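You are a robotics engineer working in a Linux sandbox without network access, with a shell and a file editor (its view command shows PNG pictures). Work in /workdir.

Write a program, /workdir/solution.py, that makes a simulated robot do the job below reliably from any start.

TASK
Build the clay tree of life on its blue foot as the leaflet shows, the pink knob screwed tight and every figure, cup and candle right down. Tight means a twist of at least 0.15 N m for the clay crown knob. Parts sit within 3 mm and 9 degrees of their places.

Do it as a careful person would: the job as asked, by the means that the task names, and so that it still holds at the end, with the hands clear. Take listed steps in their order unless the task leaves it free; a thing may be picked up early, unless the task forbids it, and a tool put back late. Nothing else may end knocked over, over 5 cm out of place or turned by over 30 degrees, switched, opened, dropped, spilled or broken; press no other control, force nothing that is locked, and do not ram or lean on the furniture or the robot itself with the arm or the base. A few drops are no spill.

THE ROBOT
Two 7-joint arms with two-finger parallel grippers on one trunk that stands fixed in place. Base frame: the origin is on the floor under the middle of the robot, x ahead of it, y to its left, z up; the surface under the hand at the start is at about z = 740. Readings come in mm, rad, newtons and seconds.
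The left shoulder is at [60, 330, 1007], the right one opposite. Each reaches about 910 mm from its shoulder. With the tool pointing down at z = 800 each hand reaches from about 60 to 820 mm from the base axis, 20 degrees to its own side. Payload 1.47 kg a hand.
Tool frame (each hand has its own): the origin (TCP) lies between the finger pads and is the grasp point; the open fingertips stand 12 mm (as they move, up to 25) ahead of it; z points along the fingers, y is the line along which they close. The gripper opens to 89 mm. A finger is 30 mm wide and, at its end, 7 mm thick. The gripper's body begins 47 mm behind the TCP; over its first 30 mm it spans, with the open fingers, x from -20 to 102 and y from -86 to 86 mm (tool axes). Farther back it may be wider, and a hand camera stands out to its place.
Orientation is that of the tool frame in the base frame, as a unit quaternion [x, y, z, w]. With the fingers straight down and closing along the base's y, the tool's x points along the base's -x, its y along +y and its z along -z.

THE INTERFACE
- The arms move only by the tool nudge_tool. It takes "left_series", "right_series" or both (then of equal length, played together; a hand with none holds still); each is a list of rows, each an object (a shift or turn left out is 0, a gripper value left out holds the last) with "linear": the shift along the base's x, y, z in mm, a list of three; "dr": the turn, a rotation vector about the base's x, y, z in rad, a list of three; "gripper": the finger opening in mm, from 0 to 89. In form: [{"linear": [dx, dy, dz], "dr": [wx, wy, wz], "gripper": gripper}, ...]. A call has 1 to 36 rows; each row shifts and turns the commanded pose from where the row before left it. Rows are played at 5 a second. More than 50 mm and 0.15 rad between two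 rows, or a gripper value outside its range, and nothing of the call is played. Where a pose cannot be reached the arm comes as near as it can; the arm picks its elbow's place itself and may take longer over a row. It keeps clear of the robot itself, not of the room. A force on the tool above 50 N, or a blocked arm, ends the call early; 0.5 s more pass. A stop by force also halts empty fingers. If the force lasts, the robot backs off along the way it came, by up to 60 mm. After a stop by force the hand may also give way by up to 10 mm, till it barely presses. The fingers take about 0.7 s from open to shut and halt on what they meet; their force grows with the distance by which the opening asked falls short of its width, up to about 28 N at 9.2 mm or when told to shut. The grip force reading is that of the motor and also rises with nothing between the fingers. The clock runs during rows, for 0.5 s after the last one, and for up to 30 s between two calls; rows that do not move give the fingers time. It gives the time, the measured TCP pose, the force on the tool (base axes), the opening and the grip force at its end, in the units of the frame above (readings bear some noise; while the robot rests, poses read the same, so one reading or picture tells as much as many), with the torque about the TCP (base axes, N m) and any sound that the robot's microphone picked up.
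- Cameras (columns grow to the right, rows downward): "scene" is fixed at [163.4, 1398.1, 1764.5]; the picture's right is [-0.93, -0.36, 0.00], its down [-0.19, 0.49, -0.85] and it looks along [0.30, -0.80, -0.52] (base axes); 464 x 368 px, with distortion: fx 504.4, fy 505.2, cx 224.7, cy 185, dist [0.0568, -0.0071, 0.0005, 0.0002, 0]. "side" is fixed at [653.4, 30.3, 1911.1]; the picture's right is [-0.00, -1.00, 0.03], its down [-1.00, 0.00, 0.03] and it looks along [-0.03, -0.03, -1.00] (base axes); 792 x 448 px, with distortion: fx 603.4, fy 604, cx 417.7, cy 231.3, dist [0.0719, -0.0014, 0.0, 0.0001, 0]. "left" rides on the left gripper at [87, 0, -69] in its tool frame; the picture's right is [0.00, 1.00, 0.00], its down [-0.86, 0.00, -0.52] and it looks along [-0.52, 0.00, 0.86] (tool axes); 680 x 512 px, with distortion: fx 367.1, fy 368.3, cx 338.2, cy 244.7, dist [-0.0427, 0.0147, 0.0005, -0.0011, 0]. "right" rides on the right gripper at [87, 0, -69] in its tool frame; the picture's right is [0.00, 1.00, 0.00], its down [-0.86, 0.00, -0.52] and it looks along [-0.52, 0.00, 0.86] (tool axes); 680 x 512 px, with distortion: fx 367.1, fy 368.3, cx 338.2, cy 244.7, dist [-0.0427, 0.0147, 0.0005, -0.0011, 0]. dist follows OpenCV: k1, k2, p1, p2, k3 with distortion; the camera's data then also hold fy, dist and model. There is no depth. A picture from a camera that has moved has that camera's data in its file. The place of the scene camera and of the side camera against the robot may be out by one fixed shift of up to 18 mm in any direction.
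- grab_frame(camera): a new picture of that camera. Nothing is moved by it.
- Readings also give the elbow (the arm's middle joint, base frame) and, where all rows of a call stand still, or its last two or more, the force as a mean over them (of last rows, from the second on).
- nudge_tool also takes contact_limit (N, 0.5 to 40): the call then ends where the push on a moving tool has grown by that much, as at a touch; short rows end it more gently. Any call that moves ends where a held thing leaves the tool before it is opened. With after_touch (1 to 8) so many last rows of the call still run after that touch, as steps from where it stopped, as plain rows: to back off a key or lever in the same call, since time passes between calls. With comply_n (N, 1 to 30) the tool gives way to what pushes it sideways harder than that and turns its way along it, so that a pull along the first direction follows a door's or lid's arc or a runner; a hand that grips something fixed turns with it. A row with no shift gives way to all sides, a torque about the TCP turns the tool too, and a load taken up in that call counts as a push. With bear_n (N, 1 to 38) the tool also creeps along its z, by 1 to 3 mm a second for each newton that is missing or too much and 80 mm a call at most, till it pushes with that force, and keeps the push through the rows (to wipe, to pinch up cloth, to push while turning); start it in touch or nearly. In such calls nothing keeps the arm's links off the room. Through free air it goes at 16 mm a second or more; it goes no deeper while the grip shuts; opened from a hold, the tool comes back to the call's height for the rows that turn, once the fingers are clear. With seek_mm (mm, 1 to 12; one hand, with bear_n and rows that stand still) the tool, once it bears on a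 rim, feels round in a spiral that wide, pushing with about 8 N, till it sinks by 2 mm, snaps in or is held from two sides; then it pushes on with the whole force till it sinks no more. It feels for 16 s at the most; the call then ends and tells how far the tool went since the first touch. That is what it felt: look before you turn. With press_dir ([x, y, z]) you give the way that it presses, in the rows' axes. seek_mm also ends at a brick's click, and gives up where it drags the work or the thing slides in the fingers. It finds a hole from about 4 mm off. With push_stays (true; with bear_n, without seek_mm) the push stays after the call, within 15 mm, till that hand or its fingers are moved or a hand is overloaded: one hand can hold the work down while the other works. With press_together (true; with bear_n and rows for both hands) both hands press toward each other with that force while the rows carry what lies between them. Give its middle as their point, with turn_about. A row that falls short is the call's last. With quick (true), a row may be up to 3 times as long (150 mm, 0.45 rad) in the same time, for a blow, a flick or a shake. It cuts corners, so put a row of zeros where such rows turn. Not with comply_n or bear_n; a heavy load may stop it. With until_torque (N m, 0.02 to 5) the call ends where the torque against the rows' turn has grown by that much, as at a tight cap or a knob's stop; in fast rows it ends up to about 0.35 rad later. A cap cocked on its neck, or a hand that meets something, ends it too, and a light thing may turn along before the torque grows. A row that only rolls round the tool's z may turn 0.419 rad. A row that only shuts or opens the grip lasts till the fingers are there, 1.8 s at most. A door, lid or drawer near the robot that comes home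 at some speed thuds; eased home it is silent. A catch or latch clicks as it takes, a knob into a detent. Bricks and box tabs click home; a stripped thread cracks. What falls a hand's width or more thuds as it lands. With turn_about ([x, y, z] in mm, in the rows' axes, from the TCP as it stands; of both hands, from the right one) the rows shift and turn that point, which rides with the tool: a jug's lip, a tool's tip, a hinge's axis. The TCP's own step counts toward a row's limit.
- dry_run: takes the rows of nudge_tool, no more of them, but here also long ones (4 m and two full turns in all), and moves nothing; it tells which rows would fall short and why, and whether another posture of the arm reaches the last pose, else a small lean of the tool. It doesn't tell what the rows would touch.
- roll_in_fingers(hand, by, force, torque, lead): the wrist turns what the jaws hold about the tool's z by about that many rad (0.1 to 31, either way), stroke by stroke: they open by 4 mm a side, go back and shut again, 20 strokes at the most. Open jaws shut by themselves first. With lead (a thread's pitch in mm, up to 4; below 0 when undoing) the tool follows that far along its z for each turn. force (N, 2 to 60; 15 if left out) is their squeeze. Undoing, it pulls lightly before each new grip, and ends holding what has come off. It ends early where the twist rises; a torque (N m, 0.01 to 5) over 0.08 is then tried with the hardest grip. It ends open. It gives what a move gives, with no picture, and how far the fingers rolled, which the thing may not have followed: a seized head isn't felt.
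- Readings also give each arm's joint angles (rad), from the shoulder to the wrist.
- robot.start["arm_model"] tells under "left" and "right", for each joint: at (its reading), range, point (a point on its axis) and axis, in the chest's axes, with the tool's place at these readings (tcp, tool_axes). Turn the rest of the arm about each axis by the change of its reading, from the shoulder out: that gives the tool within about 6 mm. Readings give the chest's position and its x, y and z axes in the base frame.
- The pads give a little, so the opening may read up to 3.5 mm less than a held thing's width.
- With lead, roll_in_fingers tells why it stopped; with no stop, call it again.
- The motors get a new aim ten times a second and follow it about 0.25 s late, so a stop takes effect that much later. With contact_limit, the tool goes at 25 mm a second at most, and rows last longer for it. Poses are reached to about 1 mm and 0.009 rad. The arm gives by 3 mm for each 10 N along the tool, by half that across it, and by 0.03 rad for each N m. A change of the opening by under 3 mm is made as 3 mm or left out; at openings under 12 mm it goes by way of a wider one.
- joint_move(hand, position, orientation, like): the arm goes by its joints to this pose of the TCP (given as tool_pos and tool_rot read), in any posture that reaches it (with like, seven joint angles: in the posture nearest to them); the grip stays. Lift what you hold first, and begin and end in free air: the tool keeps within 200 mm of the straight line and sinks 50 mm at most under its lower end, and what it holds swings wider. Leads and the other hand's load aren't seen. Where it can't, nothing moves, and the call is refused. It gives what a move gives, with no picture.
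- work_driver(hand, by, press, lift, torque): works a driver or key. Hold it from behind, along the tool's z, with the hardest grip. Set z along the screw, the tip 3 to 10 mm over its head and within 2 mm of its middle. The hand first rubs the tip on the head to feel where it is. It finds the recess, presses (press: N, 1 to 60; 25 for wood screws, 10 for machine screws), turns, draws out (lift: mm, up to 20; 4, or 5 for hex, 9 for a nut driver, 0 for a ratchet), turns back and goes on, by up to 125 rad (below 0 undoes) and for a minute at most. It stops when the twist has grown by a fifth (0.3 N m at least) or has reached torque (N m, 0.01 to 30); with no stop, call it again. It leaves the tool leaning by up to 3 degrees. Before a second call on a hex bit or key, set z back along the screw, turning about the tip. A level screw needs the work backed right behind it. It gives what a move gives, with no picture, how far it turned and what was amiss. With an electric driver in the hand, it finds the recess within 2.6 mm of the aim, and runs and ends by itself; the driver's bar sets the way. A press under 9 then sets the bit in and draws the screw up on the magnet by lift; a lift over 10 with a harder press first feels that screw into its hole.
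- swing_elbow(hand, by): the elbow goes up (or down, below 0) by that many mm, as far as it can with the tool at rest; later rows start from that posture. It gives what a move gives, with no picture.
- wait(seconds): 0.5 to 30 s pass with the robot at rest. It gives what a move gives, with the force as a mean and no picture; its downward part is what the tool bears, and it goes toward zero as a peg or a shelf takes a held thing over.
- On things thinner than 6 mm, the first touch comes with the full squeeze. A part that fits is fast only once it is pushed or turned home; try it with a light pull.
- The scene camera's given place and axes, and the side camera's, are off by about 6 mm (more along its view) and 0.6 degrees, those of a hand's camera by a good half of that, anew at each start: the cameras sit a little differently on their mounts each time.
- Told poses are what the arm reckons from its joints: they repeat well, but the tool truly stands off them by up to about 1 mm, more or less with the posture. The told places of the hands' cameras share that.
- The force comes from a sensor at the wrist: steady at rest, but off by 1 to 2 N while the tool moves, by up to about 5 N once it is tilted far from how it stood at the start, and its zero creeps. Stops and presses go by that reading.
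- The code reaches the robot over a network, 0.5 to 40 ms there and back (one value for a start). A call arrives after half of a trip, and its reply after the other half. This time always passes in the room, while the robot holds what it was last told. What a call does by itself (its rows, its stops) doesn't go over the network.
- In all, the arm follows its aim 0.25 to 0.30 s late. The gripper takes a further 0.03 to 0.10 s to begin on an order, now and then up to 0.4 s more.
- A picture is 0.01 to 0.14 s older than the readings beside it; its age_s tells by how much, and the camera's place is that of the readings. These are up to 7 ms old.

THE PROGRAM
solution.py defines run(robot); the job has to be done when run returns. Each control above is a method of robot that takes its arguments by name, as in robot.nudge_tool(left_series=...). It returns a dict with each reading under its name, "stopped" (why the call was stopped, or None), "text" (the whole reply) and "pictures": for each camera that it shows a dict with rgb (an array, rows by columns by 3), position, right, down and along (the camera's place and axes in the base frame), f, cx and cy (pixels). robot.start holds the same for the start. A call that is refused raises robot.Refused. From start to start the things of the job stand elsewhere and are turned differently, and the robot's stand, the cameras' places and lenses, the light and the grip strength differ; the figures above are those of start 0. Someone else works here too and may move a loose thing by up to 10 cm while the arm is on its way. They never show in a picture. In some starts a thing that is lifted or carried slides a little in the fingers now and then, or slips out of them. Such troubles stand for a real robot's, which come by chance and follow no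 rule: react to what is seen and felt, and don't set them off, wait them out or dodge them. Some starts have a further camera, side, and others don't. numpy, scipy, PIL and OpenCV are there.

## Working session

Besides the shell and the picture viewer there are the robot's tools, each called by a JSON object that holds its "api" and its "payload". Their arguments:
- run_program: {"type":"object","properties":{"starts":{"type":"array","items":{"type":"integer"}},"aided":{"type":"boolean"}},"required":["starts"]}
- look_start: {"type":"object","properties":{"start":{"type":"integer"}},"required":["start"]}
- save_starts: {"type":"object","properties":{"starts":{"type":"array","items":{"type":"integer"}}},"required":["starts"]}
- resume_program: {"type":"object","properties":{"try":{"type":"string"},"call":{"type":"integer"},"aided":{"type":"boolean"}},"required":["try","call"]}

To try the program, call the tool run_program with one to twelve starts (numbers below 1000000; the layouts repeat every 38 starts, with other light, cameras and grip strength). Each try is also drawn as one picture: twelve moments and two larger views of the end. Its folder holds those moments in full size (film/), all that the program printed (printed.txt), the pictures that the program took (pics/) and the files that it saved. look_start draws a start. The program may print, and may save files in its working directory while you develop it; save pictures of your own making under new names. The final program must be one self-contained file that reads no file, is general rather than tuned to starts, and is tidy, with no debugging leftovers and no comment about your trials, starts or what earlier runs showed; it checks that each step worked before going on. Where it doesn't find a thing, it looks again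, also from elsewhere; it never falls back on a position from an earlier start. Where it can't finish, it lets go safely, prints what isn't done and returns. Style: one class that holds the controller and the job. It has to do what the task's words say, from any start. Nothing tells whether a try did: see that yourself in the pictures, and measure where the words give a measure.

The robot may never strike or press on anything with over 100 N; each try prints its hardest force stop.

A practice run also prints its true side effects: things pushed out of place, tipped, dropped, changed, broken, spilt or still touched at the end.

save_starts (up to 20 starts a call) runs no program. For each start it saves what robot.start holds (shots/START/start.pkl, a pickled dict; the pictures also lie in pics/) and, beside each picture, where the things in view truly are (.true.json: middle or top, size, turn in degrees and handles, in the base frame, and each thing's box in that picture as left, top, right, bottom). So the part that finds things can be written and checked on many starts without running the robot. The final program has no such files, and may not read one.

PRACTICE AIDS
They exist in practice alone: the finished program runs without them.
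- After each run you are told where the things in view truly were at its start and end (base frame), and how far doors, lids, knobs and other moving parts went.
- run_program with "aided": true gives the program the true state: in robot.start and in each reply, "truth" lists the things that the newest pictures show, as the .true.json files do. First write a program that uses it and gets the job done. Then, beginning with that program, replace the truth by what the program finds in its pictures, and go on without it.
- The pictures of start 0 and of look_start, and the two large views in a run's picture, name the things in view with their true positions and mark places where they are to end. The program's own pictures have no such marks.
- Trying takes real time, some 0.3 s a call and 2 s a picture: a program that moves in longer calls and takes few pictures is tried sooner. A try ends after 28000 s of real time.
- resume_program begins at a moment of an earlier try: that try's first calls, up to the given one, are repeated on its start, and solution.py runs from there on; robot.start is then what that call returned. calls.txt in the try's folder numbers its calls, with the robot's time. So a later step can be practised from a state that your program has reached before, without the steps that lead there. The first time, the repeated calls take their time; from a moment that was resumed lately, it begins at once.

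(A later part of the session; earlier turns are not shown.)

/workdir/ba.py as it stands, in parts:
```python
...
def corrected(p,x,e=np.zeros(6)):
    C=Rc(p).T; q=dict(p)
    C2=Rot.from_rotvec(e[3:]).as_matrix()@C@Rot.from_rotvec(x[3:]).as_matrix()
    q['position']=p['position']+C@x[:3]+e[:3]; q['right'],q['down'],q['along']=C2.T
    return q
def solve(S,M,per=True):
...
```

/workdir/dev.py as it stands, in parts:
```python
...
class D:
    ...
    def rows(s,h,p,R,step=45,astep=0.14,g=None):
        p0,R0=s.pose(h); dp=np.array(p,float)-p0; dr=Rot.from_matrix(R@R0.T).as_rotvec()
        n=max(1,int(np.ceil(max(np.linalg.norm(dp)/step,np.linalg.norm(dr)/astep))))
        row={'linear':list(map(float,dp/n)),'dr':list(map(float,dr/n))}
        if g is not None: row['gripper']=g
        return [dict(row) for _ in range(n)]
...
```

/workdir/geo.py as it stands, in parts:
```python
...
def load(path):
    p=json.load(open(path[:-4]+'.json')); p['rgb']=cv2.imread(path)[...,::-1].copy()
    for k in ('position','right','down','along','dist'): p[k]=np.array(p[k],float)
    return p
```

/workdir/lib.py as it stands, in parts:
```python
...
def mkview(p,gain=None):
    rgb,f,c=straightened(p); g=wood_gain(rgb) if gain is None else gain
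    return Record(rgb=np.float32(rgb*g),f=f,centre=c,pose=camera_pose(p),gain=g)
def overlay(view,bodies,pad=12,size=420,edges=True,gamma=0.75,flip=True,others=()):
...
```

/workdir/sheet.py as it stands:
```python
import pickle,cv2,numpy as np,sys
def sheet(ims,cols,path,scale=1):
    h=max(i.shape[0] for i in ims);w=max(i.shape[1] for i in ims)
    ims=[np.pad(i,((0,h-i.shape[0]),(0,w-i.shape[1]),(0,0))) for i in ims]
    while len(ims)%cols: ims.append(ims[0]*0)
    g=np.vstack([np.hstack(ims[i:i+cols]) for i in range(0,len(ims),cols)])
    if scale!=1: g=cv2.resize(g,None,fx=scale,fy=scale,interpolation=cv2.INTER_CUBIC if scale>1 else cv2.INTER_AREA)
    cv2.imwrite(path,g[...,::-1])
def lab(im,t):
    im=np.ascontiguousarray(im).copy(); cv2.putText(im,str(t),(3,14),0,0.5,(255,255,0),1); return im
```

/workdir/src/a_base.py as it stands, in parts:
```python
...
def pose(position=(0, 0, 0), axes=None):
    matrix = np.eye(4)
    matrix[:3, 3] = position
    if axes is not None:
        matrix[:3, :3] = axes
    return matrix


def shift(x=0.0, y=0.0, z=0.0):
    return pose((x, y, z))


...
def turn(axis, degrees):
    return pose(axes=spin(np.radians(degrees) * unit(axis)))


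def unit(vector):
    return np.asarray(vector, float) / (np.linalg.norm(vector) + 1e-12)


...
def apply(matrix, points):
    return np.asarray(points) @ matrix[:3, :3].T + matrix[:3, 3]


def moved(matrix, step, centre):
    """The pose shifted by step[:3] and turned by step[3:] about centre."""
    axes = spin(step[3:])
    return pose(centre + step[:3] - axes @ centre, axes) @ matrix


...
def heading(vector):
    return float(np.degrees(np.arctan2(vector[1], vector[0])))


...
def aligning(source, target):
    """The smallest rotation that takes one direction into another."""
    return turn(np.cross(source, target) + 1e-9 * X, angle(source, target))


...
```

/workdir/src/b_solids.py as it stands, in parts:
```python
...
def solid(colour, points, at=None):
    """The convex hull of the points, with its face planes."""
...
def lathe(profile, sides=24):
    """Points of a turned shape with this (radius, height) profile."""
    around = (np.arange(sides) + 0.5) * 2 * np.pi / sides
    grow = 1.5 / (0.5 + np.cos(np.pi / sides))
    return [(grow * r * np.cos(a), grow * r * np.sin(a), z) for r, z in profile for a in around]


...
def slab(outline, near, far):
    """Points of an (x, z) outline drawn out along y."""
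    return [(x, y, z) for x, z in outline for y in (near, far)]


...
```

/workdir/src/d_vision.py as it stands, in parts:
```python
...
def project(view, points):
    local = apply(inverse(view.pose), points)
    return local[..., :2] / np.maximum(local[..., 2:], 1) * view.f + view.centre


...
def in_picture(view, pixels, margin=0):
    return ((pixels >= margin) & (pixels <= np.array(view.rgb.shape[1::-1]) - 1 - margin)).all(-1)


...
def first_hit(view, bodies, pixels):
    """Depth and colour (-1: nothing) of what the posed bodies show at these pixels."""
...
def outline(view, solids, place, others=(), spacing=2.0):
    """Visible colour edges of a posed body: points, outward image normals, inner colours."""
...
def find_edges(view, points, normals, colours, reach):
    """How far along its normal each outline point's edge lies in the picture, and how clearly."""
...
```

View /workdir/tmp/a.png

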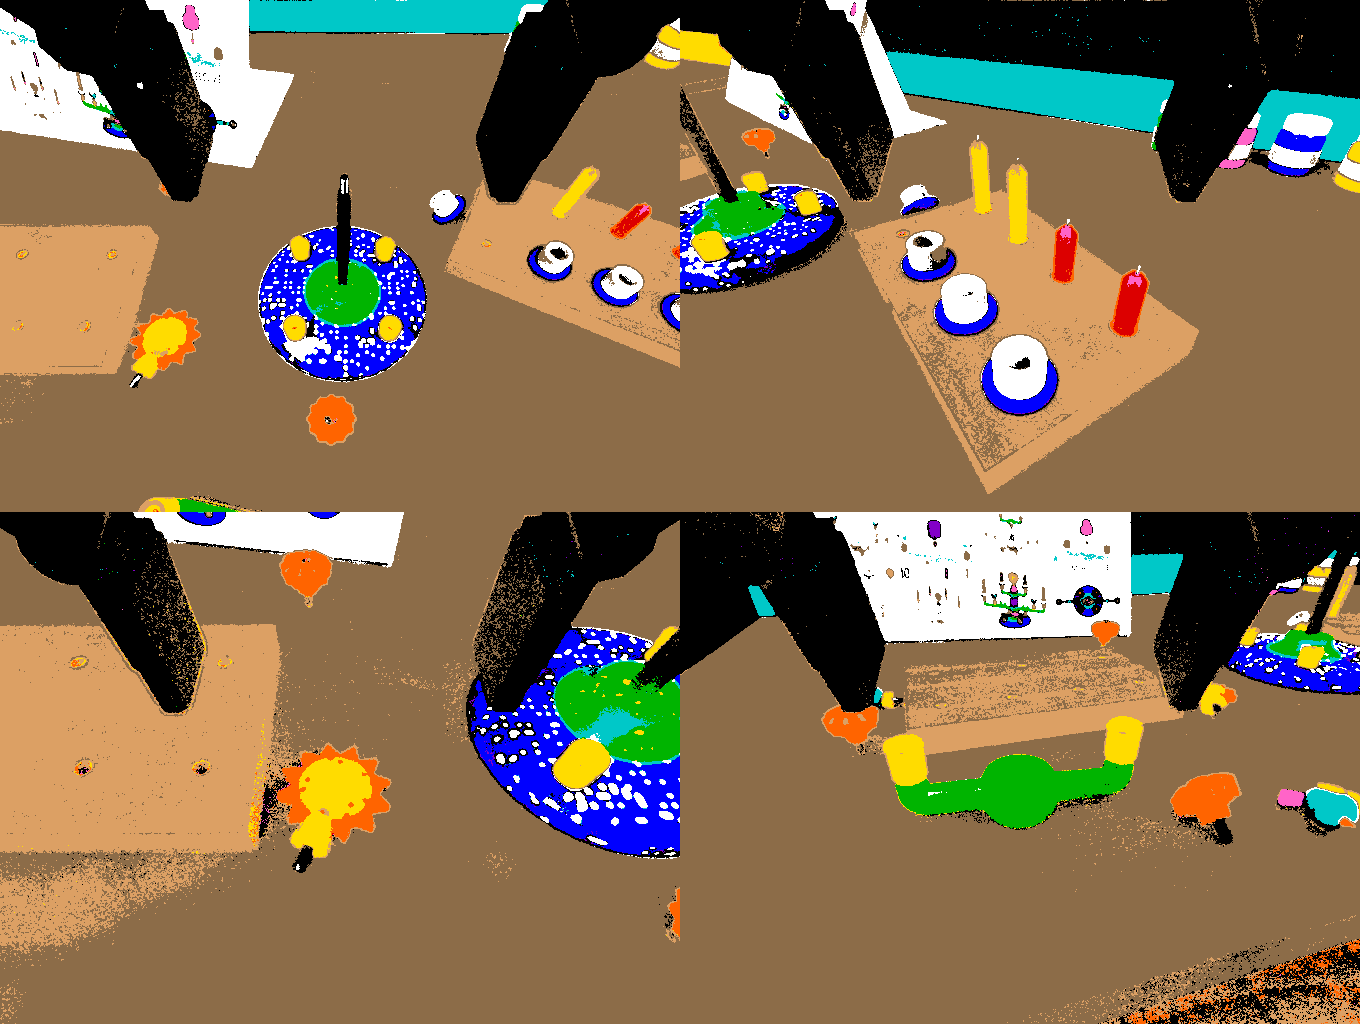

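```bash
cd /workdir; cat > shapefit.py <<'E'
from lib import *
import lib
def raw(c,p,at=None): return (c,np.asarray(p,float) if at is None else apply(at,p))
def build(m): return [solid(c,p) for c,p in m]
def sdist(px,q):
    ring=cv2.convexHull(np.float32(px),returnPoints=False).ravel(); a=px[ring]; s=np.roll(a,-1,0)-a
    L=np.linalg.norm(s,axis=1); k=L>1e-3; n=s[k,::-1]*(1,-1)/L[k,None]
    return (q@n.T-(n*a[k]).sum(1)).max(1)
def shapefit(fn,par,inst,free,reaches=(8,6,4,3,2,2),dof=6,others=lambda v:[],sig=2.0,quiet=False,psd=None):
    """inst: list of [pose,[views]]"""
    par=dict(par); p0=dict(par)
    for reach in reaches:
        m=fn(Record(**par)); S=build(m); rows=[];R=[];W=[]
        ms=[fn(Record(**{**par,k:par[k]+0.02})) for k in free]
        nP=len(free); N=nP+6*len(inst)
        for ii,(T,views) in enumerate(inst):
            for v in views:
                P,Nn,C=outline(v,S,T,others(v),spacing=1.2)
                if not len(P): continue
                off,mer=find_edges(v,P,Nn,C,reach); u=project(v,P); q=u+Nn*off[:,None]
                px=[project(v,apply(T,p)) for c,p in m]
                D=np.array([abs(sdist(px[k],u))+10*(C!=S[k].colour) for k in range(len(m))]); own=D.argmin(0)
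                for k in range(len(m)):
                    g=(own==k)&(mer>0.1)
                    if not g.any(): continue
                    r=sdist(px[k],q[g]); J=np.zeros((g.sum(),N))
                    for j,mm in enumerate(ms):
                        if not np.array_equal(mm[k][1],m[k][1]): J[:,j]=(sdist(project(v,apply(T,mm[k][1])),q[g])-r)/0.02
                    for j in range(6):
                        e=np.zeros(6);e[j]=0.02 if j<3 else 0.001
                        J[:,nP+6*ii+j]=(sdist(project(v,apply(moved(T,e,T[:3,3]),m[k][1])),q[g])-r)/e[j]
                    rows.append(J);R.append(r);W.append(mer[g])
        J=np.vstack(rows);r=np.concatenate(R);w0=np.concatenate(W)
        ps=psd if psd is not None else ([5,5,5,.3,.3,.3] if dof==6 else [5,5,1e-3,1e-5,1e-5,.3])
        pr=1/np.r_[np.full(nP,sig),np.tile(ps,len(inst))]**2; x0=np.r_[[par[k]-p0[k] for k in free],np.zeros(6*len(inst))]
        x=np.zeros(N)
        for it in range(6):
            e=r+J@x; w=w0/(1+(e/(reach*0.25 if it>1 else reach))**2)
            H=J.T@(J*w[:,None])+np.diag(pr); x=-np.linalg.solve(H,J.T@(w*r)+pr*x0)
        for j,k in enumerate(free): par[k]+=x[j]
        for ii,I in enumerate(inst): I[0]=moved(I[0],x[nP+6*ii:nP+6*ii+6],I[0][:3,3])
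    sd=np.sqrt(np.diag(np.linalg.inv(H)))
    if not quiet:
        print(fn.__name__,'n',len(r),'mad %.2f'%np.median(abs(r+J@x)),' '.join(f'{k}={par[k]:.2f}'+('?' if sd[j]>.4 else '') for j,k in enumerate(free)))
        for T,_ in inst: print('   ',T[:3,3].round(2),'z',T[:3,2].round(3),'yaw %.1f'%heading(T[:3,0]))
    return par,build(fn(Record(**par)))
def tube(r,a,b):
    a=np.array(a,float);b=np.array(b,float)
    return apply(pose(a)@aligning(Z,b-a),lathe([(r,0),(r,np.linalg.norm(b-a))]))
def foot(p):
    m=[raw('blue',lathe([(p.R,0),(p.R,p.h),(p.R2,p.h2)],48)),raw('green',lathe([(p.g1,p.h2),(p.g2,p.gm)],32)),raw('green',lathe([(p.g2,p.gm),(p.g3,p.gh)],32)),
       raw('dark',box((-p.a,p.a),(-p.a,p.a),(p.gh,p.rh))+box((-p.a2,p.a2),(-p.a2,p.a2),(p.rh2,))),raw('dark',lathe([(p.sr,p.rh2),(p.sr,p.sh-1.5),(p.sr-1.2,p.sh)]))]
    for i in(-1,1):
        for j in(-1,1): m.append(raw('yellow',lathe([(p.kr,p.h2),(p.kr,p.kh)]),shift(i*p.kx,j*p.ky)))
    return m
def bough(p):
    m=[raw('green',lathe([(p.r0,0),(p.r1,p.H*.25),(p.r2,p.H/2),(p.r1,p.H*.75),(p.r0,p.H)]))]
    for s in(-1,1):
        m+=[raw('green',tube(p.ar,(s*18,0,p.az),(s*(p.L-p.b),0,p.az))),raw('green',np.r_[egg(p.ar)+(s*(p.L-p.b),0,p.az),egg(p.ar)+(s*p.L,0,p.az+p.b2)]),raw('green',tube(p.ar2,(s*p.L,0,p.az+p.b2),(s*p.L,0,p.k0))),
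            raw('yellow',lathe([(p.kr,p.k0),(p.kr,p.k1)]),shift(s*p.L))]
        if p.L>100: m.append(raw('yellow',lathe([(p.kr,p.i0),(p.kr,p.i1)]),shift(s*p.Li)))
    return m
def red(p,c='red'): return [raw(c,lathe([(p.r0,0),(p.r1,p.H*.25),(p.r2,p.H/2),(p.r1,p.H*.75),(p.r0,p.H)]))]
def purple(p): return red(p,'purple')
def knob(p): return red(p,'pink')+[raw('pink',lathe([(p.nr,p.H),(p.nr,p.nh)]))]
def peg(p): return raw('dark',lathe([(p.pr-p.pc,-p.pl),(p.pr,-p.pl+p.pc2),(p.pr,0)],16))
def cup(p): return [peg(p),raw('blue',lathe([(p.b0,0),(p.b1,p.bm),(p.b1,p.bh)])),raw('white',lathe([(p.w0,p.bh),(p.w1,p.wh)]))]
def candle(p): return [raw(p.c,lathe([(p.r,14),(p.r,p.h1),(p.r2,p.h2)]))]
def rack(p): return [raw('rack',box((-p.x,p.x),(-p.y,p.y),(0,p.h)))]
def marigold(p):
    m=[peg(p),raw('orange',lathe([(p.c0,0),(p.c1,p.z0)],16)),raw('orange',lathe([(p.d0,p.dz),(p.d0*.7,p.dz+(p.top-p.dz)*.7),(1,p.top)],12))]
    n=int(p.n)
    for k in range(n):
        pts=[]
        for ro,ri,z in((p.o0,p.o0*p.q/10,p.z0),(p.o1,p.o1*p.q/10,p.z1),(p.o1,p.o1*p.q/10,p.z2),(p.o3,p.o3*p.q/10,p.z3)):
            pts+=[(0,0,z),(ro,0,z)]+[(ri*np.cos(np.pi/n),s*ri*np.sin(np.pi/n),z) for s in(-1,1)]
        m.append(raw('orange',pts,turn(Z,360/n*k)))
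    return m
def sun(p):
    m=[peg(p),raw('yellow',lathe([(p.c0,0),(p.c1,p.ch)],16)),raw('yellow',lathe([(p.R*.5,-p.t2),(p.R,-p.t),(p.R,p.t),(p.R*.5,p.t2)]),shift(z=p.cz)@turn(X,90))]
    for k in range(12):
        if k!=6: m.append(raw('orange',slab([(-p.w,p.R-.5),(p.w,p.R-.5),(0,p.Ro)],-p.t3,p.t3),shift(z=p.cz)@turn(Y,30*k+p.ph)))
    return m
def bird(p):
    m=[peg(p),raw('yellow',lathe([(p.c0,0),(p.c1,p.ch)],16)),raw('teal',egg((p.by,p.bh,p.bl)),shift(p.bx,0,p.bz)@turn(Y,90-p.bt*3)@turn(Z,90)),
       raw('teal',egg(p.hr),shift(p.hx,0,p.hz)),raw('orange',lathe([(p.kr,p.k0),(0.3,p.k1)],8),shift(0,0,p.kz)@turn(Y,90)),
       raw('pink',slab([(p.t0x,p.t0z),(p.t1x,p.t1z),(p.t2x,p.t2z),(p.t3x,p.t3z)],-p.tt,p.tt))]
    for s in(-1,1): m.append(raw('yellow',slab([(p.w0x,p.w0z),(p.w1x,p.w1z),(p.w2x,p.w2z),(p.w3x,p.w3z)],s*p.wi,s*p.wo)))
    return m
def tip(w): return 12+np.sqrt(55**2-(w/2-8.99)**2)-42.04
def fingers_simple(w):
    t=tip(w); m=[]
    for s in(-1,1):
        m+=[solid('dark',box((-15,15),(s*w/2,s*(w/2+7)),(t-40,t))),solid('dark',box((-12,12),(s*w/2,s*(w/2+13)),(t-55,t-9)))]
    return m
def getviews(path):
    S=pickle.load(open(path,'rb')); V=[]
    for p in S:
        v=mkview(p); v.tool=pose(*p['tool']); v.others=[(fingers_simple(p['width']),v.tool)]; v.tag=p['tag']; V.append(v)
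    return V
E
cat > t2.py <<'E'
from shapefit import *
V=getviews('runs/004_start0/ba.pkl'); o=lambda v:v.others
def P(x,y,yaw=0,z=740): return shift(x,y,z)@turn(Z,yaw)
ims=[]
def go(fn,par,inst,skip=(),show=3,**k):
    par,S=shapefit(fn,par,inst,[k for k in par if k not in skip],others=o,**k)
    for T,vs in inst:
        for v in vs[-show:]: ims.append(overlay(v,[(S,T)],size=380))
go(foot,dict(R=75,h=10,R2=73,h2=12,g1=32,g2=21,gm=26,g3=19,gh=31,a=5,a2=3.5,rh=140,rh2=146,sr=3.5,sh=162,kr=8.5,kh=27,kx=40,ky=40),[[P(650.3,-100),V[:8]]],dof=3,reaches=(10,8,6,4,3,2,2))
go(bough,dict(r0=19,r1=21,r2=22,H=22,ar=8,ar2=7.5,az=11,L=148,b=6,b2=8,k0=32,k1=50,kr=9,i0=18,i1=35,Li=95),[[P(458,-130,-101),V[8:16]]],dof=3,reaches=(10,8,6,4,3,2,2))
go(bough,dict(r0=19,r1=21,r2=22,H=22,ar=8,ar2=7.5,az=11,L=60,b=6,b2=8,k0=30,k1=48,kr=9),[[P(507,252,-96),V[36:40]]],dof=3,show=2)
go(red,dict(r0=18,r1=19.5,r2=20,H=22),[[P(469,-371),V[16:20]]],dof=3,show=1)
go(purple,dict(r0=18,r1=19.5,r2=20,H=44),[[P(450,-448),V[16:20]]],dof=3,show=1)
go(knob,dict(r0=13,r1=15,r2=16,H=18,nr=10,nh=34),[[P(525,-508),V[20:24]]],dof=3,show=2,reaches=(25,15,8,4,3,2,2))
sheet(ims,4,'tmp/a.png')
E
python3 t2.py
```

```text
foot n 6318 mad 0.21 R=74.83 h=14.71 R2=69.88 h2=19.58 g1=33.68 g2=21.00? gm=26.00? g3=20.04 gh=35.58 a=4.94 a2=3.09 rh=143.52? rh2=148.74 sr=2.91 sh=161.91 kr=8.78 kh=35.02 kx=39.06 ky=39.05
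    [650.3  -99.84 740.  ] z [ 0. -0.  1.] yaw -0.0
bough n 6943 mad 0.26 r0=19.03 r1=21.96 r2=22.00? H=23.91 ar=8.82 ar2=8.64 az=11.78 L=144.90 b=4.71 b2=6.34 k0=31.73 k1=49.12 kr=8.86 i0=19.92 i1=37.11 Li=94.94
    [ 457.89 -129.36  740.  ] z [-0. -0.  1.] yaw -100.6
bough n 2699 mad 0.44 r0=19.63 r1=21.23 r2=22.52 H=23.68 ar=8.59 ar2=8.62 az=11.89 L=56.92 b=4.73 b2=4.72 k0=30.39 k1=47.50 kr=8.91
    [506.79 251.88 740.  ] z [-0. -0.  1.] yaw -96.3
red n 367 mad 0.49 r0=16.92 r1=18.86 r2=19.47 H=21.51
    [ 470.17 -369.57  740.  ] z [0. 0. 1.] yaw -3.0
purple n 893 mad 0.39 r0=18.18 r1=20.41 r2=20.54 H=43.32
    [ 449.91 -448.01  740.  ] z [-0. -0.  1.] yaw -3.6
knob n 720 mad 0.26 r0=15.75 r1=17.25 r2=17.49 H=17.83 nr=10.75 nh=33.11
    [ 523.98 -508.96  740.  ] z [-0. -0.  1.] yaw 3.5
```

View /workdir/tmp/a.png

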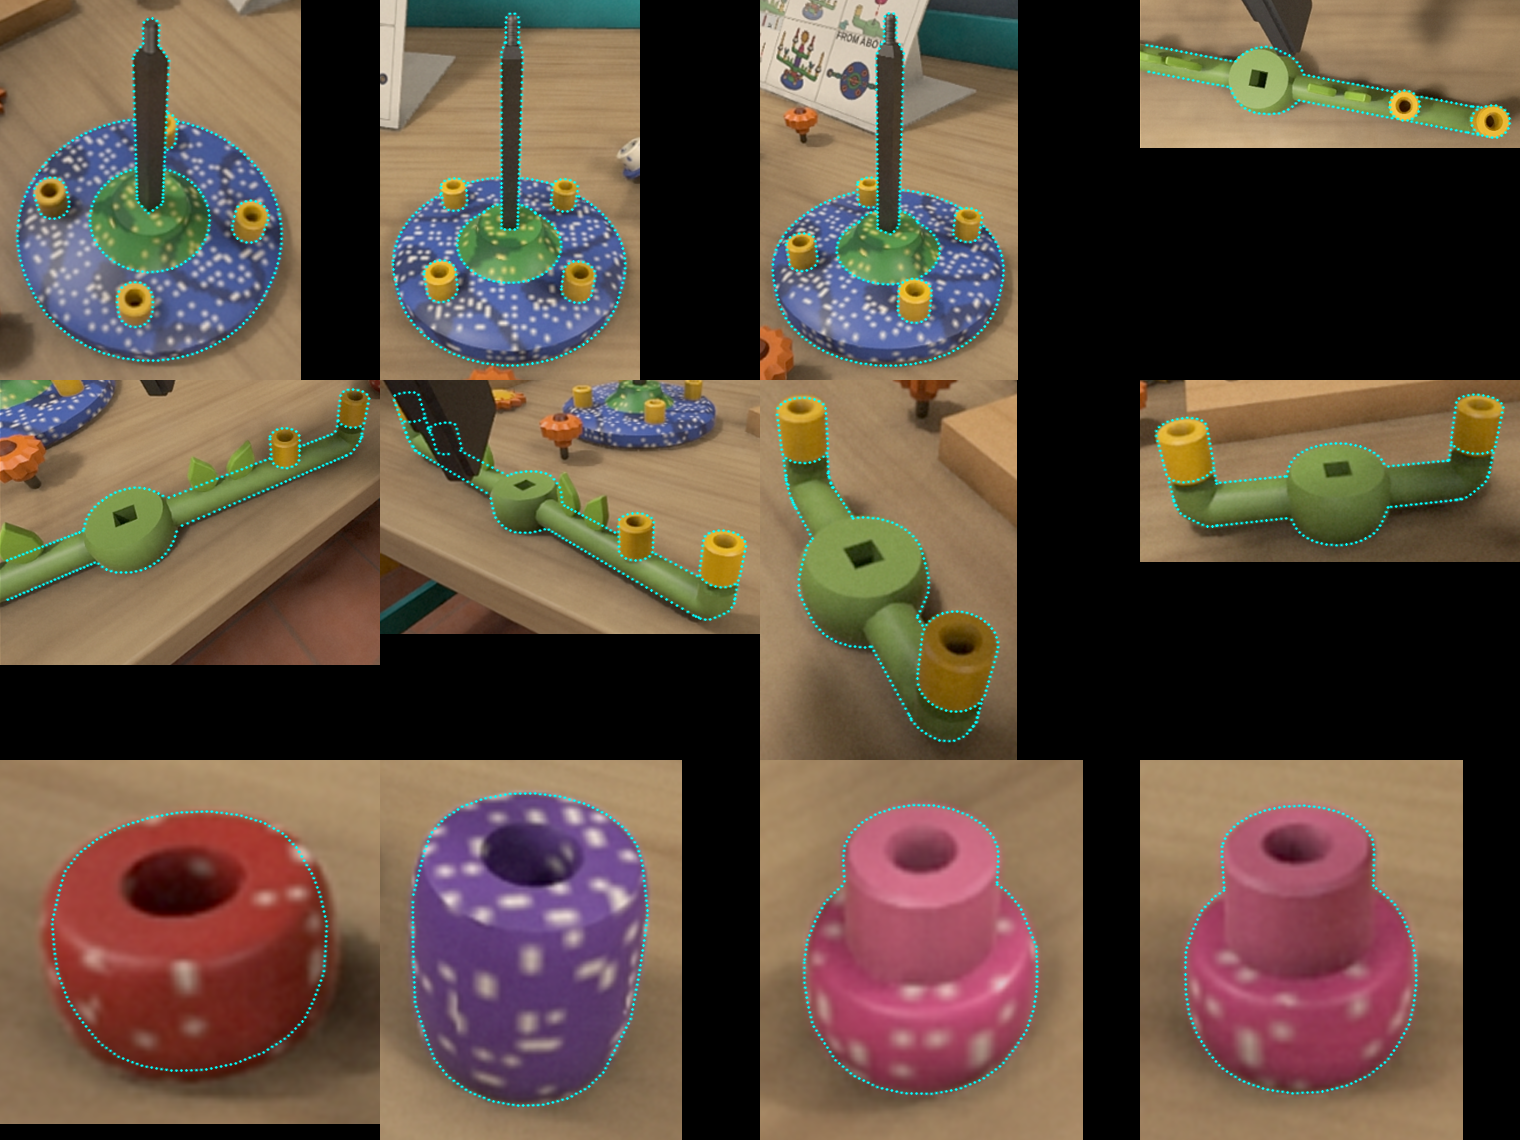

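```bash
cd /workdir; cat > t3.py <<'E'
from shapefit import *
V=getviews('runs/004_start0/ba.pkl')
def plane(v,o,ex,ey,n=30,k=7):
    a,b=np.meshgrid(np.arange(-n,n,1/k),np.arange(n,-n,-1/k))
    P=np.array(o)+a[...,None]*unit(ex)+b[...,None]*unit(ey)
    px=np.float32(project(v,P)); im=cv2.remap(np.uint8(255*(np.clip(v.rgb,0,255)/255)**.7),px[...,0],px[...,1],cv2.INTER_CUBIC)
    for t in range(0,2*n*k,10*k): im[t,::4]=255; im[::4,t]=255
    return im
def ang(a): return np.array([np.cos(np.radians(a)),np.sin(np.radians(a)),0])
ims=[plane(V[i],[541,-92,772],X,Y) for i in(0,)]+[plane(V[i],[463,159,752],X,Y) for i in(33,)]+[plane(V[51],[770,72,760],ang(-105),Z),plane(V[39],[595,345,760],ang(-75),Z),
 plane(V[33],[450,98,750],X,Y),plane(V[41],[655,335,750],X,Y),plane(V[45],[608,48,746],X,Y,40,5),plane(V[29],[749,-212,754],X,Y)]
sheet(ims,4,'tmp/a.png')
E
python3 t3.py
```

```text
(no output)
```

View /workdir/tmp/a.png

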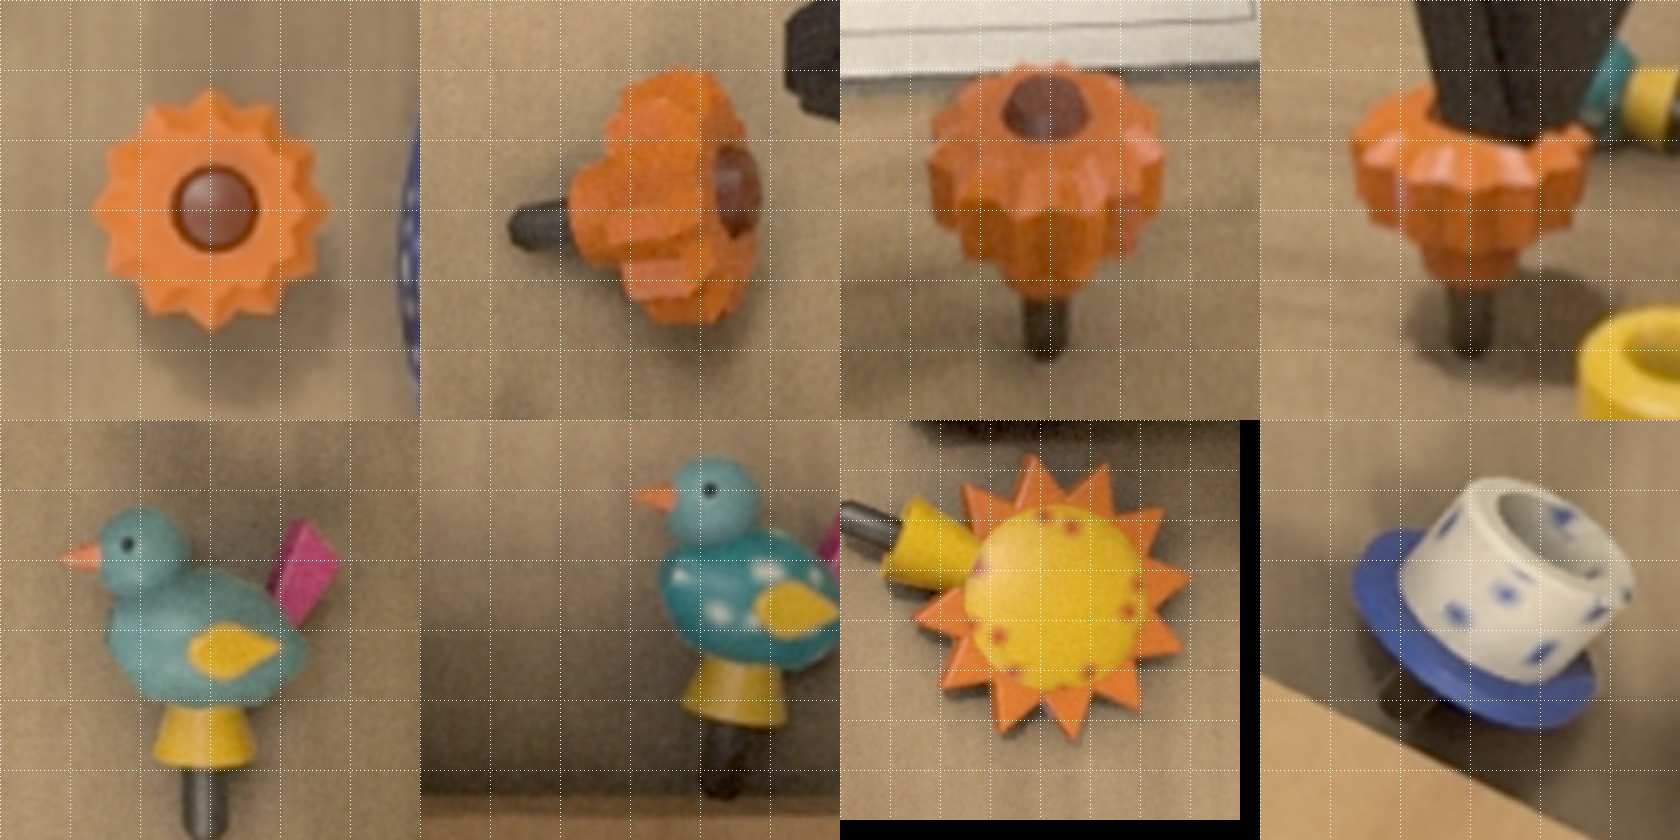

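```bash
cd /workdir; cat >> shapefit.py <<'E'
def marigold(p):
    m=[peg(p),raw('orange',lathe([(p.c0,0),(p.c1,p.y0)],16)),raw('orange',lathe([(p.d0,p.z3),(p.d0*.7,p.z3+(p.top-p.z3)*.7),(1,p.top)],12))]
    def petal(prof): 
        return [q for ro,z in prof for q in [(0,0,z),(ro,0,z)]+[(ro*p.q/10*np.cos(np.pi/12),s*ro*p.q/10*np.sin(np.pi/12),z) for s in(-1,1)]]
    m.append(raw('orange',lathe([(p.l0,p.y0),(p.l1,p.z1)],12)))
    for k in range(12): m.append(raw('orange',petal([(p.o1,p.z1),(p.o2,p.z2),(p.o3,p.z3)]),turn(Z,30*k)))
    return m
E
cat > t4.py <<'E'
from shapefit import *
V=getviews('runs/004_start0/ba.pkl'); o=lambda v:v.others
def P(x,y,yaw=0,z=740): return shift(x,y,z)@turn(Z,yaw)
def vis(c,idx,dmax=260): 
    return [V[i] for i in idx if in_picture(V[i],project(V[i],np.array(c,float)),30) and np.linalg.norm(V[i].pose[:3,3]-c)<dmax and first_hit(V[i],V[i].others,project(V[i],np.array([c],float)))[1][0]<0]
ims=[];OUT={}
def go(fn,par,inst,skip=(),show=2,**k):
    shapefit(fn,par,inst,[],others=o,quiet=True,**k)
    par,S=shapefit(fn,par,inst,[k for k in par if k not in skip],others=o,**{**k,'reaches':(5,4,3,2,2,2)}); OUT[fn.__name__]=(par,inst)
    for T,vs in inst:
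        for v in vs[-show:]: ims.append(overlay(v,[(S,T)],size=300))
def ang(a): return np.array([np.cos(np.radians(a)),np.sin(np.radians(a)),0])
def lying(c,az,tilt,roll,h): 
    T=P(c[0],c[1],az,c[2])@turn(Y,tilt)@turn(Z,roll); return T@shift(z=-h)
PG=dict(pr=3,pl=12,pc=1.2,pc2=2)
A=range(52)
go(marigold,dict(**PG,c0=7,c1=7,y0=7,l0=10,l1=13,z1=13,z2=19,z3=22,o1=15.5,o2=16.3,o3=12.5,q=8.5,d0=6,top=26),
 [[P(541,-92,0,752),vis([541,-92,760],A)],[P(770,72,63,752),vis([770,72,760],A)],[P(595,345,-107,752),vis([595,345,760],A)],[lying([463,159,751],8,61,0,7),vis([463,159,751],A)]],show=1)
go(cup,dict(**PG,b0=14,b1=18,bm=2,bh=5,w0=12.5,w1=12.5,wh=23),[[P(x,y,0,762),vis([x,y,770],A)] for x,y in((675,-289),(650,-339),(625,-389))]+[[lying([749,-212,754],62,49,0,5),V[28:32]]],show=1)
B=dict(**PG,c0=7.2,c1=5.2,ch=8.5,by=9.5,bh=10,bl=14.5,bx=0,bz=18,bt=5,hr=6.5,hx=8.9,hz=30.3,kr=2.2,k0=15,k1=20.5,kz=29.7,t0x=-9,t0z=25,t1x=-13,t1z=35,t2x=-19.3,t2z=28.6,t3x=-13.6,t3z=20,tt=3,w0x=2.4,w0z=16.4,w1x=-3.3,w1z=20.3,w2x=-10.4,w2z=16.7,w3x=-2.9,w3z=12.3,wi=8.5,wo=11)
go(bird,B,[[lying([449.3,97,750],90,88,90,18),vis([450,98,750],A)],[lying([675,337,750],90,88,90,18),vis([675,337,750],A)]],show=4)
go(sun,dict(**PG,c0=8,c1=6,ch=15,R=18,t=3,t2=5.5,cz=33,w=4.8,Ro=28,t3=3,ph=0),[[lying([611,52.6,746],-22,92,90,33),vis([611,52,746],A)]],skip=('ph',),show=4)
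go(candle,dict(c='red',r=7,h1=48,r2=2,h2=55),[[P(715,-371,0,746),V[24:28]],[P(690,-421,0,746),V[24:28]]],skip=('c',),show=1,dof=3)
go(candle,dict(c='yellow',r=7,h1=68,r2=2,h2=75),[[P(739,-321,0,746),V[24:28]],[P(764,-271,0,746),V[24:28]]],skip=('c',),show=1,dof=3)
sheet(ims,6,'tmp/a.png')
pickle.dump({k:(v[0],[i[0] for i in v[1]]) for k,v in OUT.items()},open('tmp/fit1.pkl','wb'))
E
python3 t4.py
```

```text
marigold n 3834 mad 0.31 pr=3.43 pl=13.08 pc=1.37 pc2=1.97 c0=7.04 c1=8.06 y0=6.62 l0=9.68? l1=13.95 z1=8.96 z2=17.85 z3=21.09 o1=16.27 o2=17.32 o3=12.65 q=8.65 d0=6.86 top=24.81
    [541.32 -91.92 752.8 ] z [0.004 0.008 1.   ] yaw 0.3
    [770.81  72.42 752.52] z [-0.007  0.003  1.   ] yaw 62.5
    [594.87 344.97 753.33] z [ 0.008 -0.004  1.   ] yaw -107.4
    [458.   159.02 748.59] z [0.871 0.004 0.492] yaw 6.2
cup n 6006 mad 0.21 pr=3.51 pl=14.66? pc=0.21? pc2=2.06? b0=14.27? b1=17.82 bm=2.30? bh=5.44? w0=12.47 w1=12.35 wh=20.49?
    [ 675.4  -288.84  764.34] z [-0.006 -0.     1.   ] yaw 3.7
    [ 650.49 -339.05  764.34] z [-0.007  0.     1.   ] yaw -0.3
    [ 625.53 -389.16  764.39] z [-0.007 -0.001  1.   ] yaw 1.9
    [ 748.1  -213.43  751.94] z [0.295 0.682 0.669] yaw 63.3
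bird n 2490 mad 0.38 pr=3.30 pl=13.01 pc=1.50? pc2=1.82 c0=7.45 c1=5.17 ch=7.65 by=9.41 bh=10.02 bl=13.97 bx=0.07 bz=16.69 bt=5.22 hr=6.55 hx=8.80 hz=29.19 kr=1.95 k0=15.13 k1=20.62? kz=29.19 t0x=-9.38 t0z=22.90 t1x=-14.23 t1z=33.52 t2x=-19.60 t2z=27.47 t3x=-12.55 t3z=18.31 tt=3.12 w0x=6.26 w0z=16.68 w1x=-0.11 w1z=20.87 w2x=-8.56 w2z=17.22 w3x=-0.43 w3z=12.59 wi=9.37 wo=10.49
    [449.36  80.06 747.69] z [-0.008  0.989  0.15 ] yaw -177.4
    [670.13 323.05 747.94] z [0.134 0.979 0.154] yaw 174.4
sun n 2130 mad 0.29 pr=3.41 pl=12.84 pc=0.98 pc2=1.97? c0=9.00 c1=6.26 ch=13.85 R=17.98 t=4.04 t2=5.50? cz=33.05 w=6.02 Ro=28.45 t3=3.07
    [578.93  64.48 748.99] z [ 0.93  -0.361 -0.068] yaw 68.8
candle n 706 mad 0.24 r=6.85 h1=49.47 r2=2.59? h2=55.12?
    [ 714.85 -371.17  746.  ] z [-0.  0.  1.] yaw -9.6
    [ 690.01 -421.29  746.  ] z [-0.  0.  1.] yaw 9.7
candle n 1017 mad 0.24 r=6.91 h1=69.61 r2=2.67? h2=75.01?
    [ 739.6  -321.06  746.  ] z [-0.  0.  1.] yaw 15.1
    [ 764.75 -271.01  746.  ] z [-0. -0.  1.] yaw 32.2
```

View /workdir/tmp/a.png

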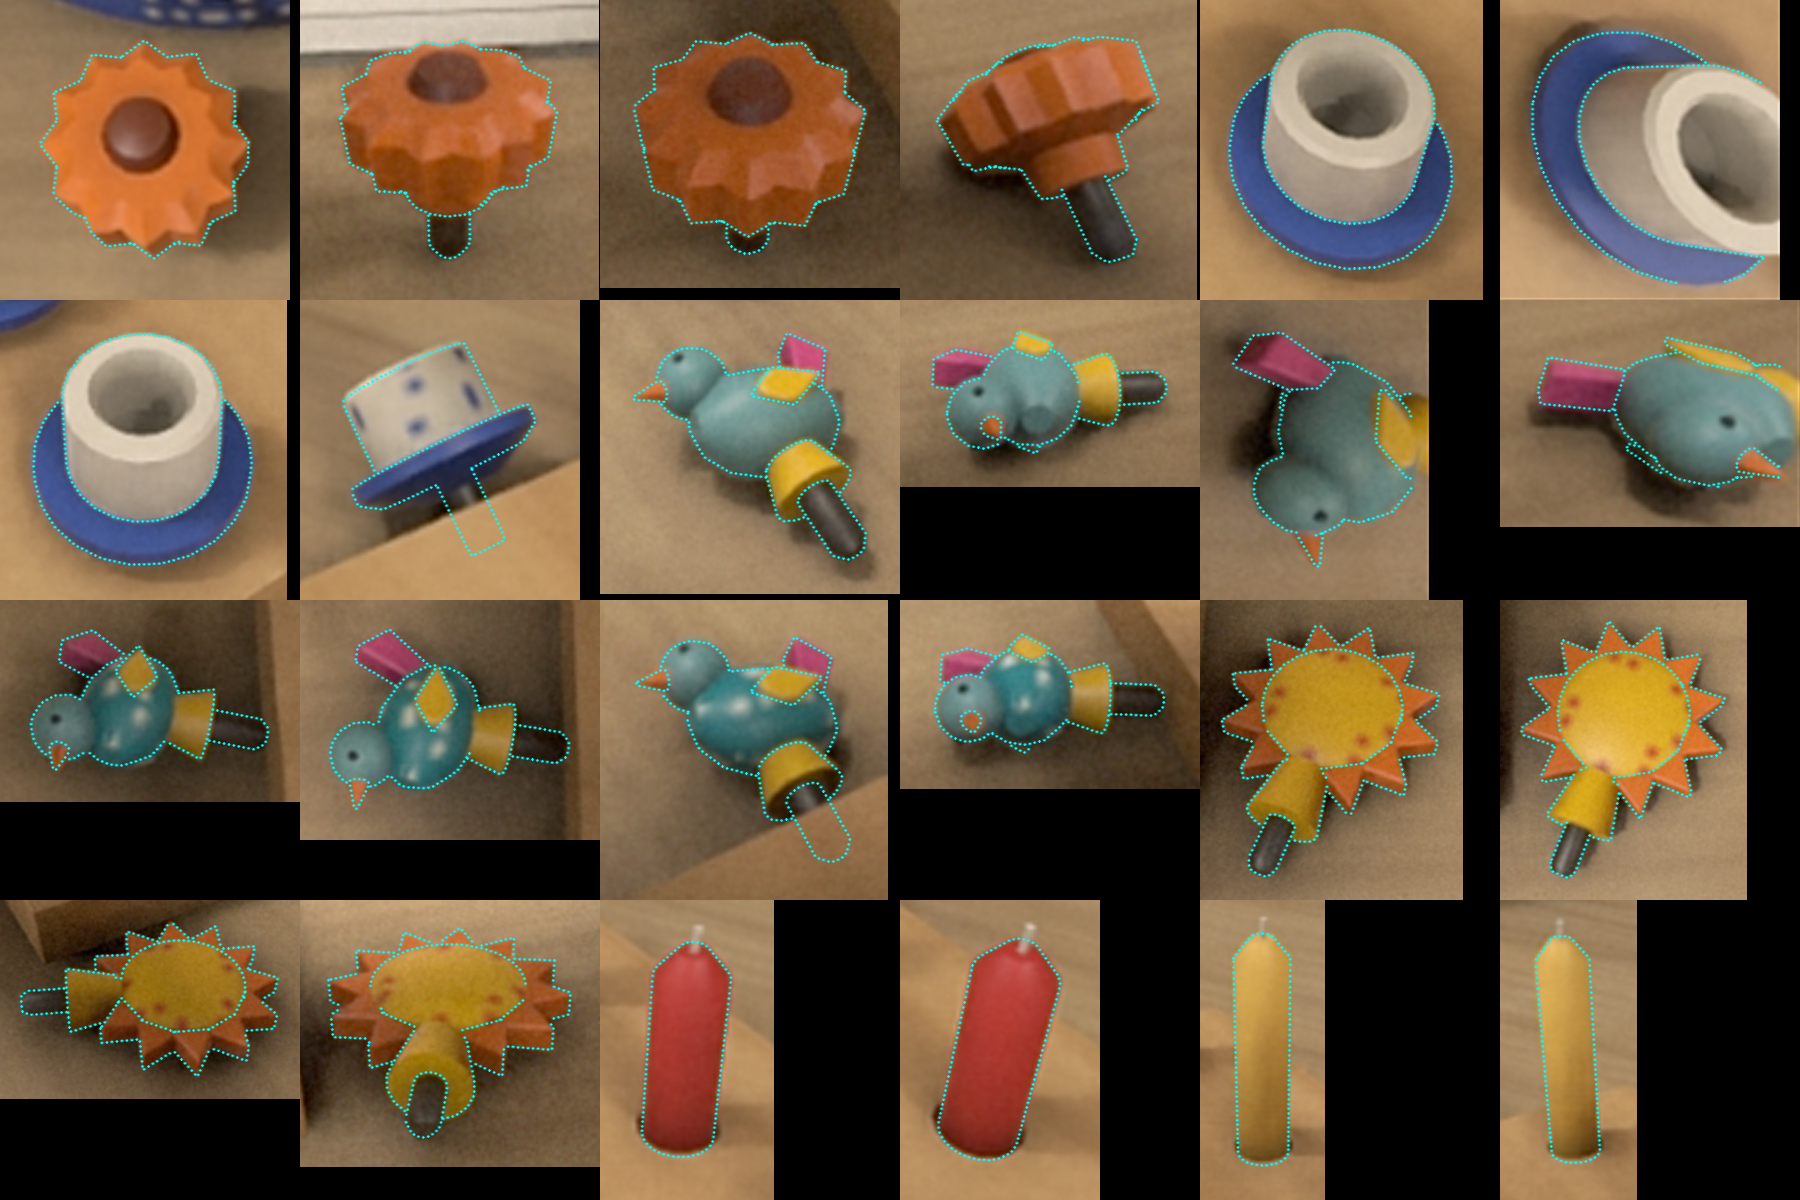

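```bash
cd /workdir
cat >> shapefit.py <<'E'
def rounded(xh,z0,z1,r,n=4):
    a=np.linspace(0,np.pi/2,n)
    return [(sx*(xh-r+r*np.cos(t)),z+sz*(-r+r*np.sin(t))) for sx in(-1,1) for z,sz in((z0,-1),(z1,1)) for t in a]
def finger(p,w):
    t=tip(w);m=[]
    for s in(-1,1):
        y=lambda d:s*(w/2+d)
        m+=[raw('dark',slab(rounded(p.px,t-p.pz0,t-p.pz1,p.pr),y(p.py0),y(p.py1))),
            raw('dark',slab(rounded(p.bx,t-p.bz0,t-p.bz1,p.br),y(p.py1),y(p.by))),
            raw('dark',slab(rounded(p.rx,t-50,t-p.rz,p.rr),y(p.by),y(p.ry))),
            raw('dark',lathe([(p.kr,-p.kx),(p.kr,p.kx)],12),shift(0,y(p.ky),t-p.kz)@turn(Y,90))]
    return m
E
cat > t5.py <<'E'
from shapefit import *
import ba
S=pickle.load(open('runs/005_start0/shots.pkl','rb'))
V=[]
for p in S:
    if p['tag'].startswith('own'):
        q=ba.corrected(p,np.array([-0.76,1.07,-3.31,1.08/200,-0.12/200,1.4/200])); v=mkview(q); v.tool=pose(*p['tool']); v.w=p['width']; V.append(v)
par=dict(px=15,pz0=40,pz1=1,pr=3,py0=0,py1=2,bx=16,bz0=40,bz1=0,br=4,by=6,rx=11,rz=8,rr=4,ry=11,kr=6,kx=15,ky=11,kz=46)
for v in V[:1]:
    def fn(p): return finger(p,v.w)
    par,Sd=shapefit(fn,par,[[v.tool,[v]]],list(par),psd=[1e-3]*3+[1e-6]*3,sig=1)
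ims=[]
for v in (V[0],V[1],V[3]):
    Sd=build(finger(Record(**par),v.w)); ims.append(overlay(v,[(Sd[:4],v.tool)],size=700,gamma=.5,pad=20))
sheet(ims,3,'tmp/a.png')
V=getviews('runs/004_start0/ba.pkl'); o=lambda v:v.others
shapefit(rack,dict(x=112,y=70,h=22),[[shift(695,-330,740)@turn(Z,-116.5),V[:8]+V[24:32]]],['x','y','h'],dof=3,others=o,reaches=(12,8,6,4,3,2),sig=5)
shapefit(rack,dict(x=112,y=70,h=22),[[shift(655,195,740)@turn(Z,90),V[:8]+V[32:]]],['x','y','h'],dof=3,others=o,reaches=(25,18,12,8,6,4,3,2),sig=5)
E
python3 t5.py
```

```text
fn n 615 mad 0.13 px=14.83 pz0=39.03 pz1=1.43 pr=3.09? py0=0.26 py1=2.00 bx=16.18? bz0=40.83? bz1=0.64? br=3.87? by=6.81 rx=11.31? rz=8.04? rr=4.02? ry=11.49? kr=5.81 kx=14.38? ky=10.30? kz=46.74
    [ 4.7980e+02 -2.0000e-01  1.0001e+03] z [ 0.  0. -1.] yaw 180.0
rack n 2660 mad 0.23 x=109.82 y=69.85 h=21.44
    [ 694.99 -329.9   740.  ] z [-0.  0.  1.] yaw -116.5
rack n 3504 mad 0.37 x=109.82 y=69.66 h=22.24
    [650.18 200.21 740.  ] z [ 0. -0.  1.] yaw 89.9
```

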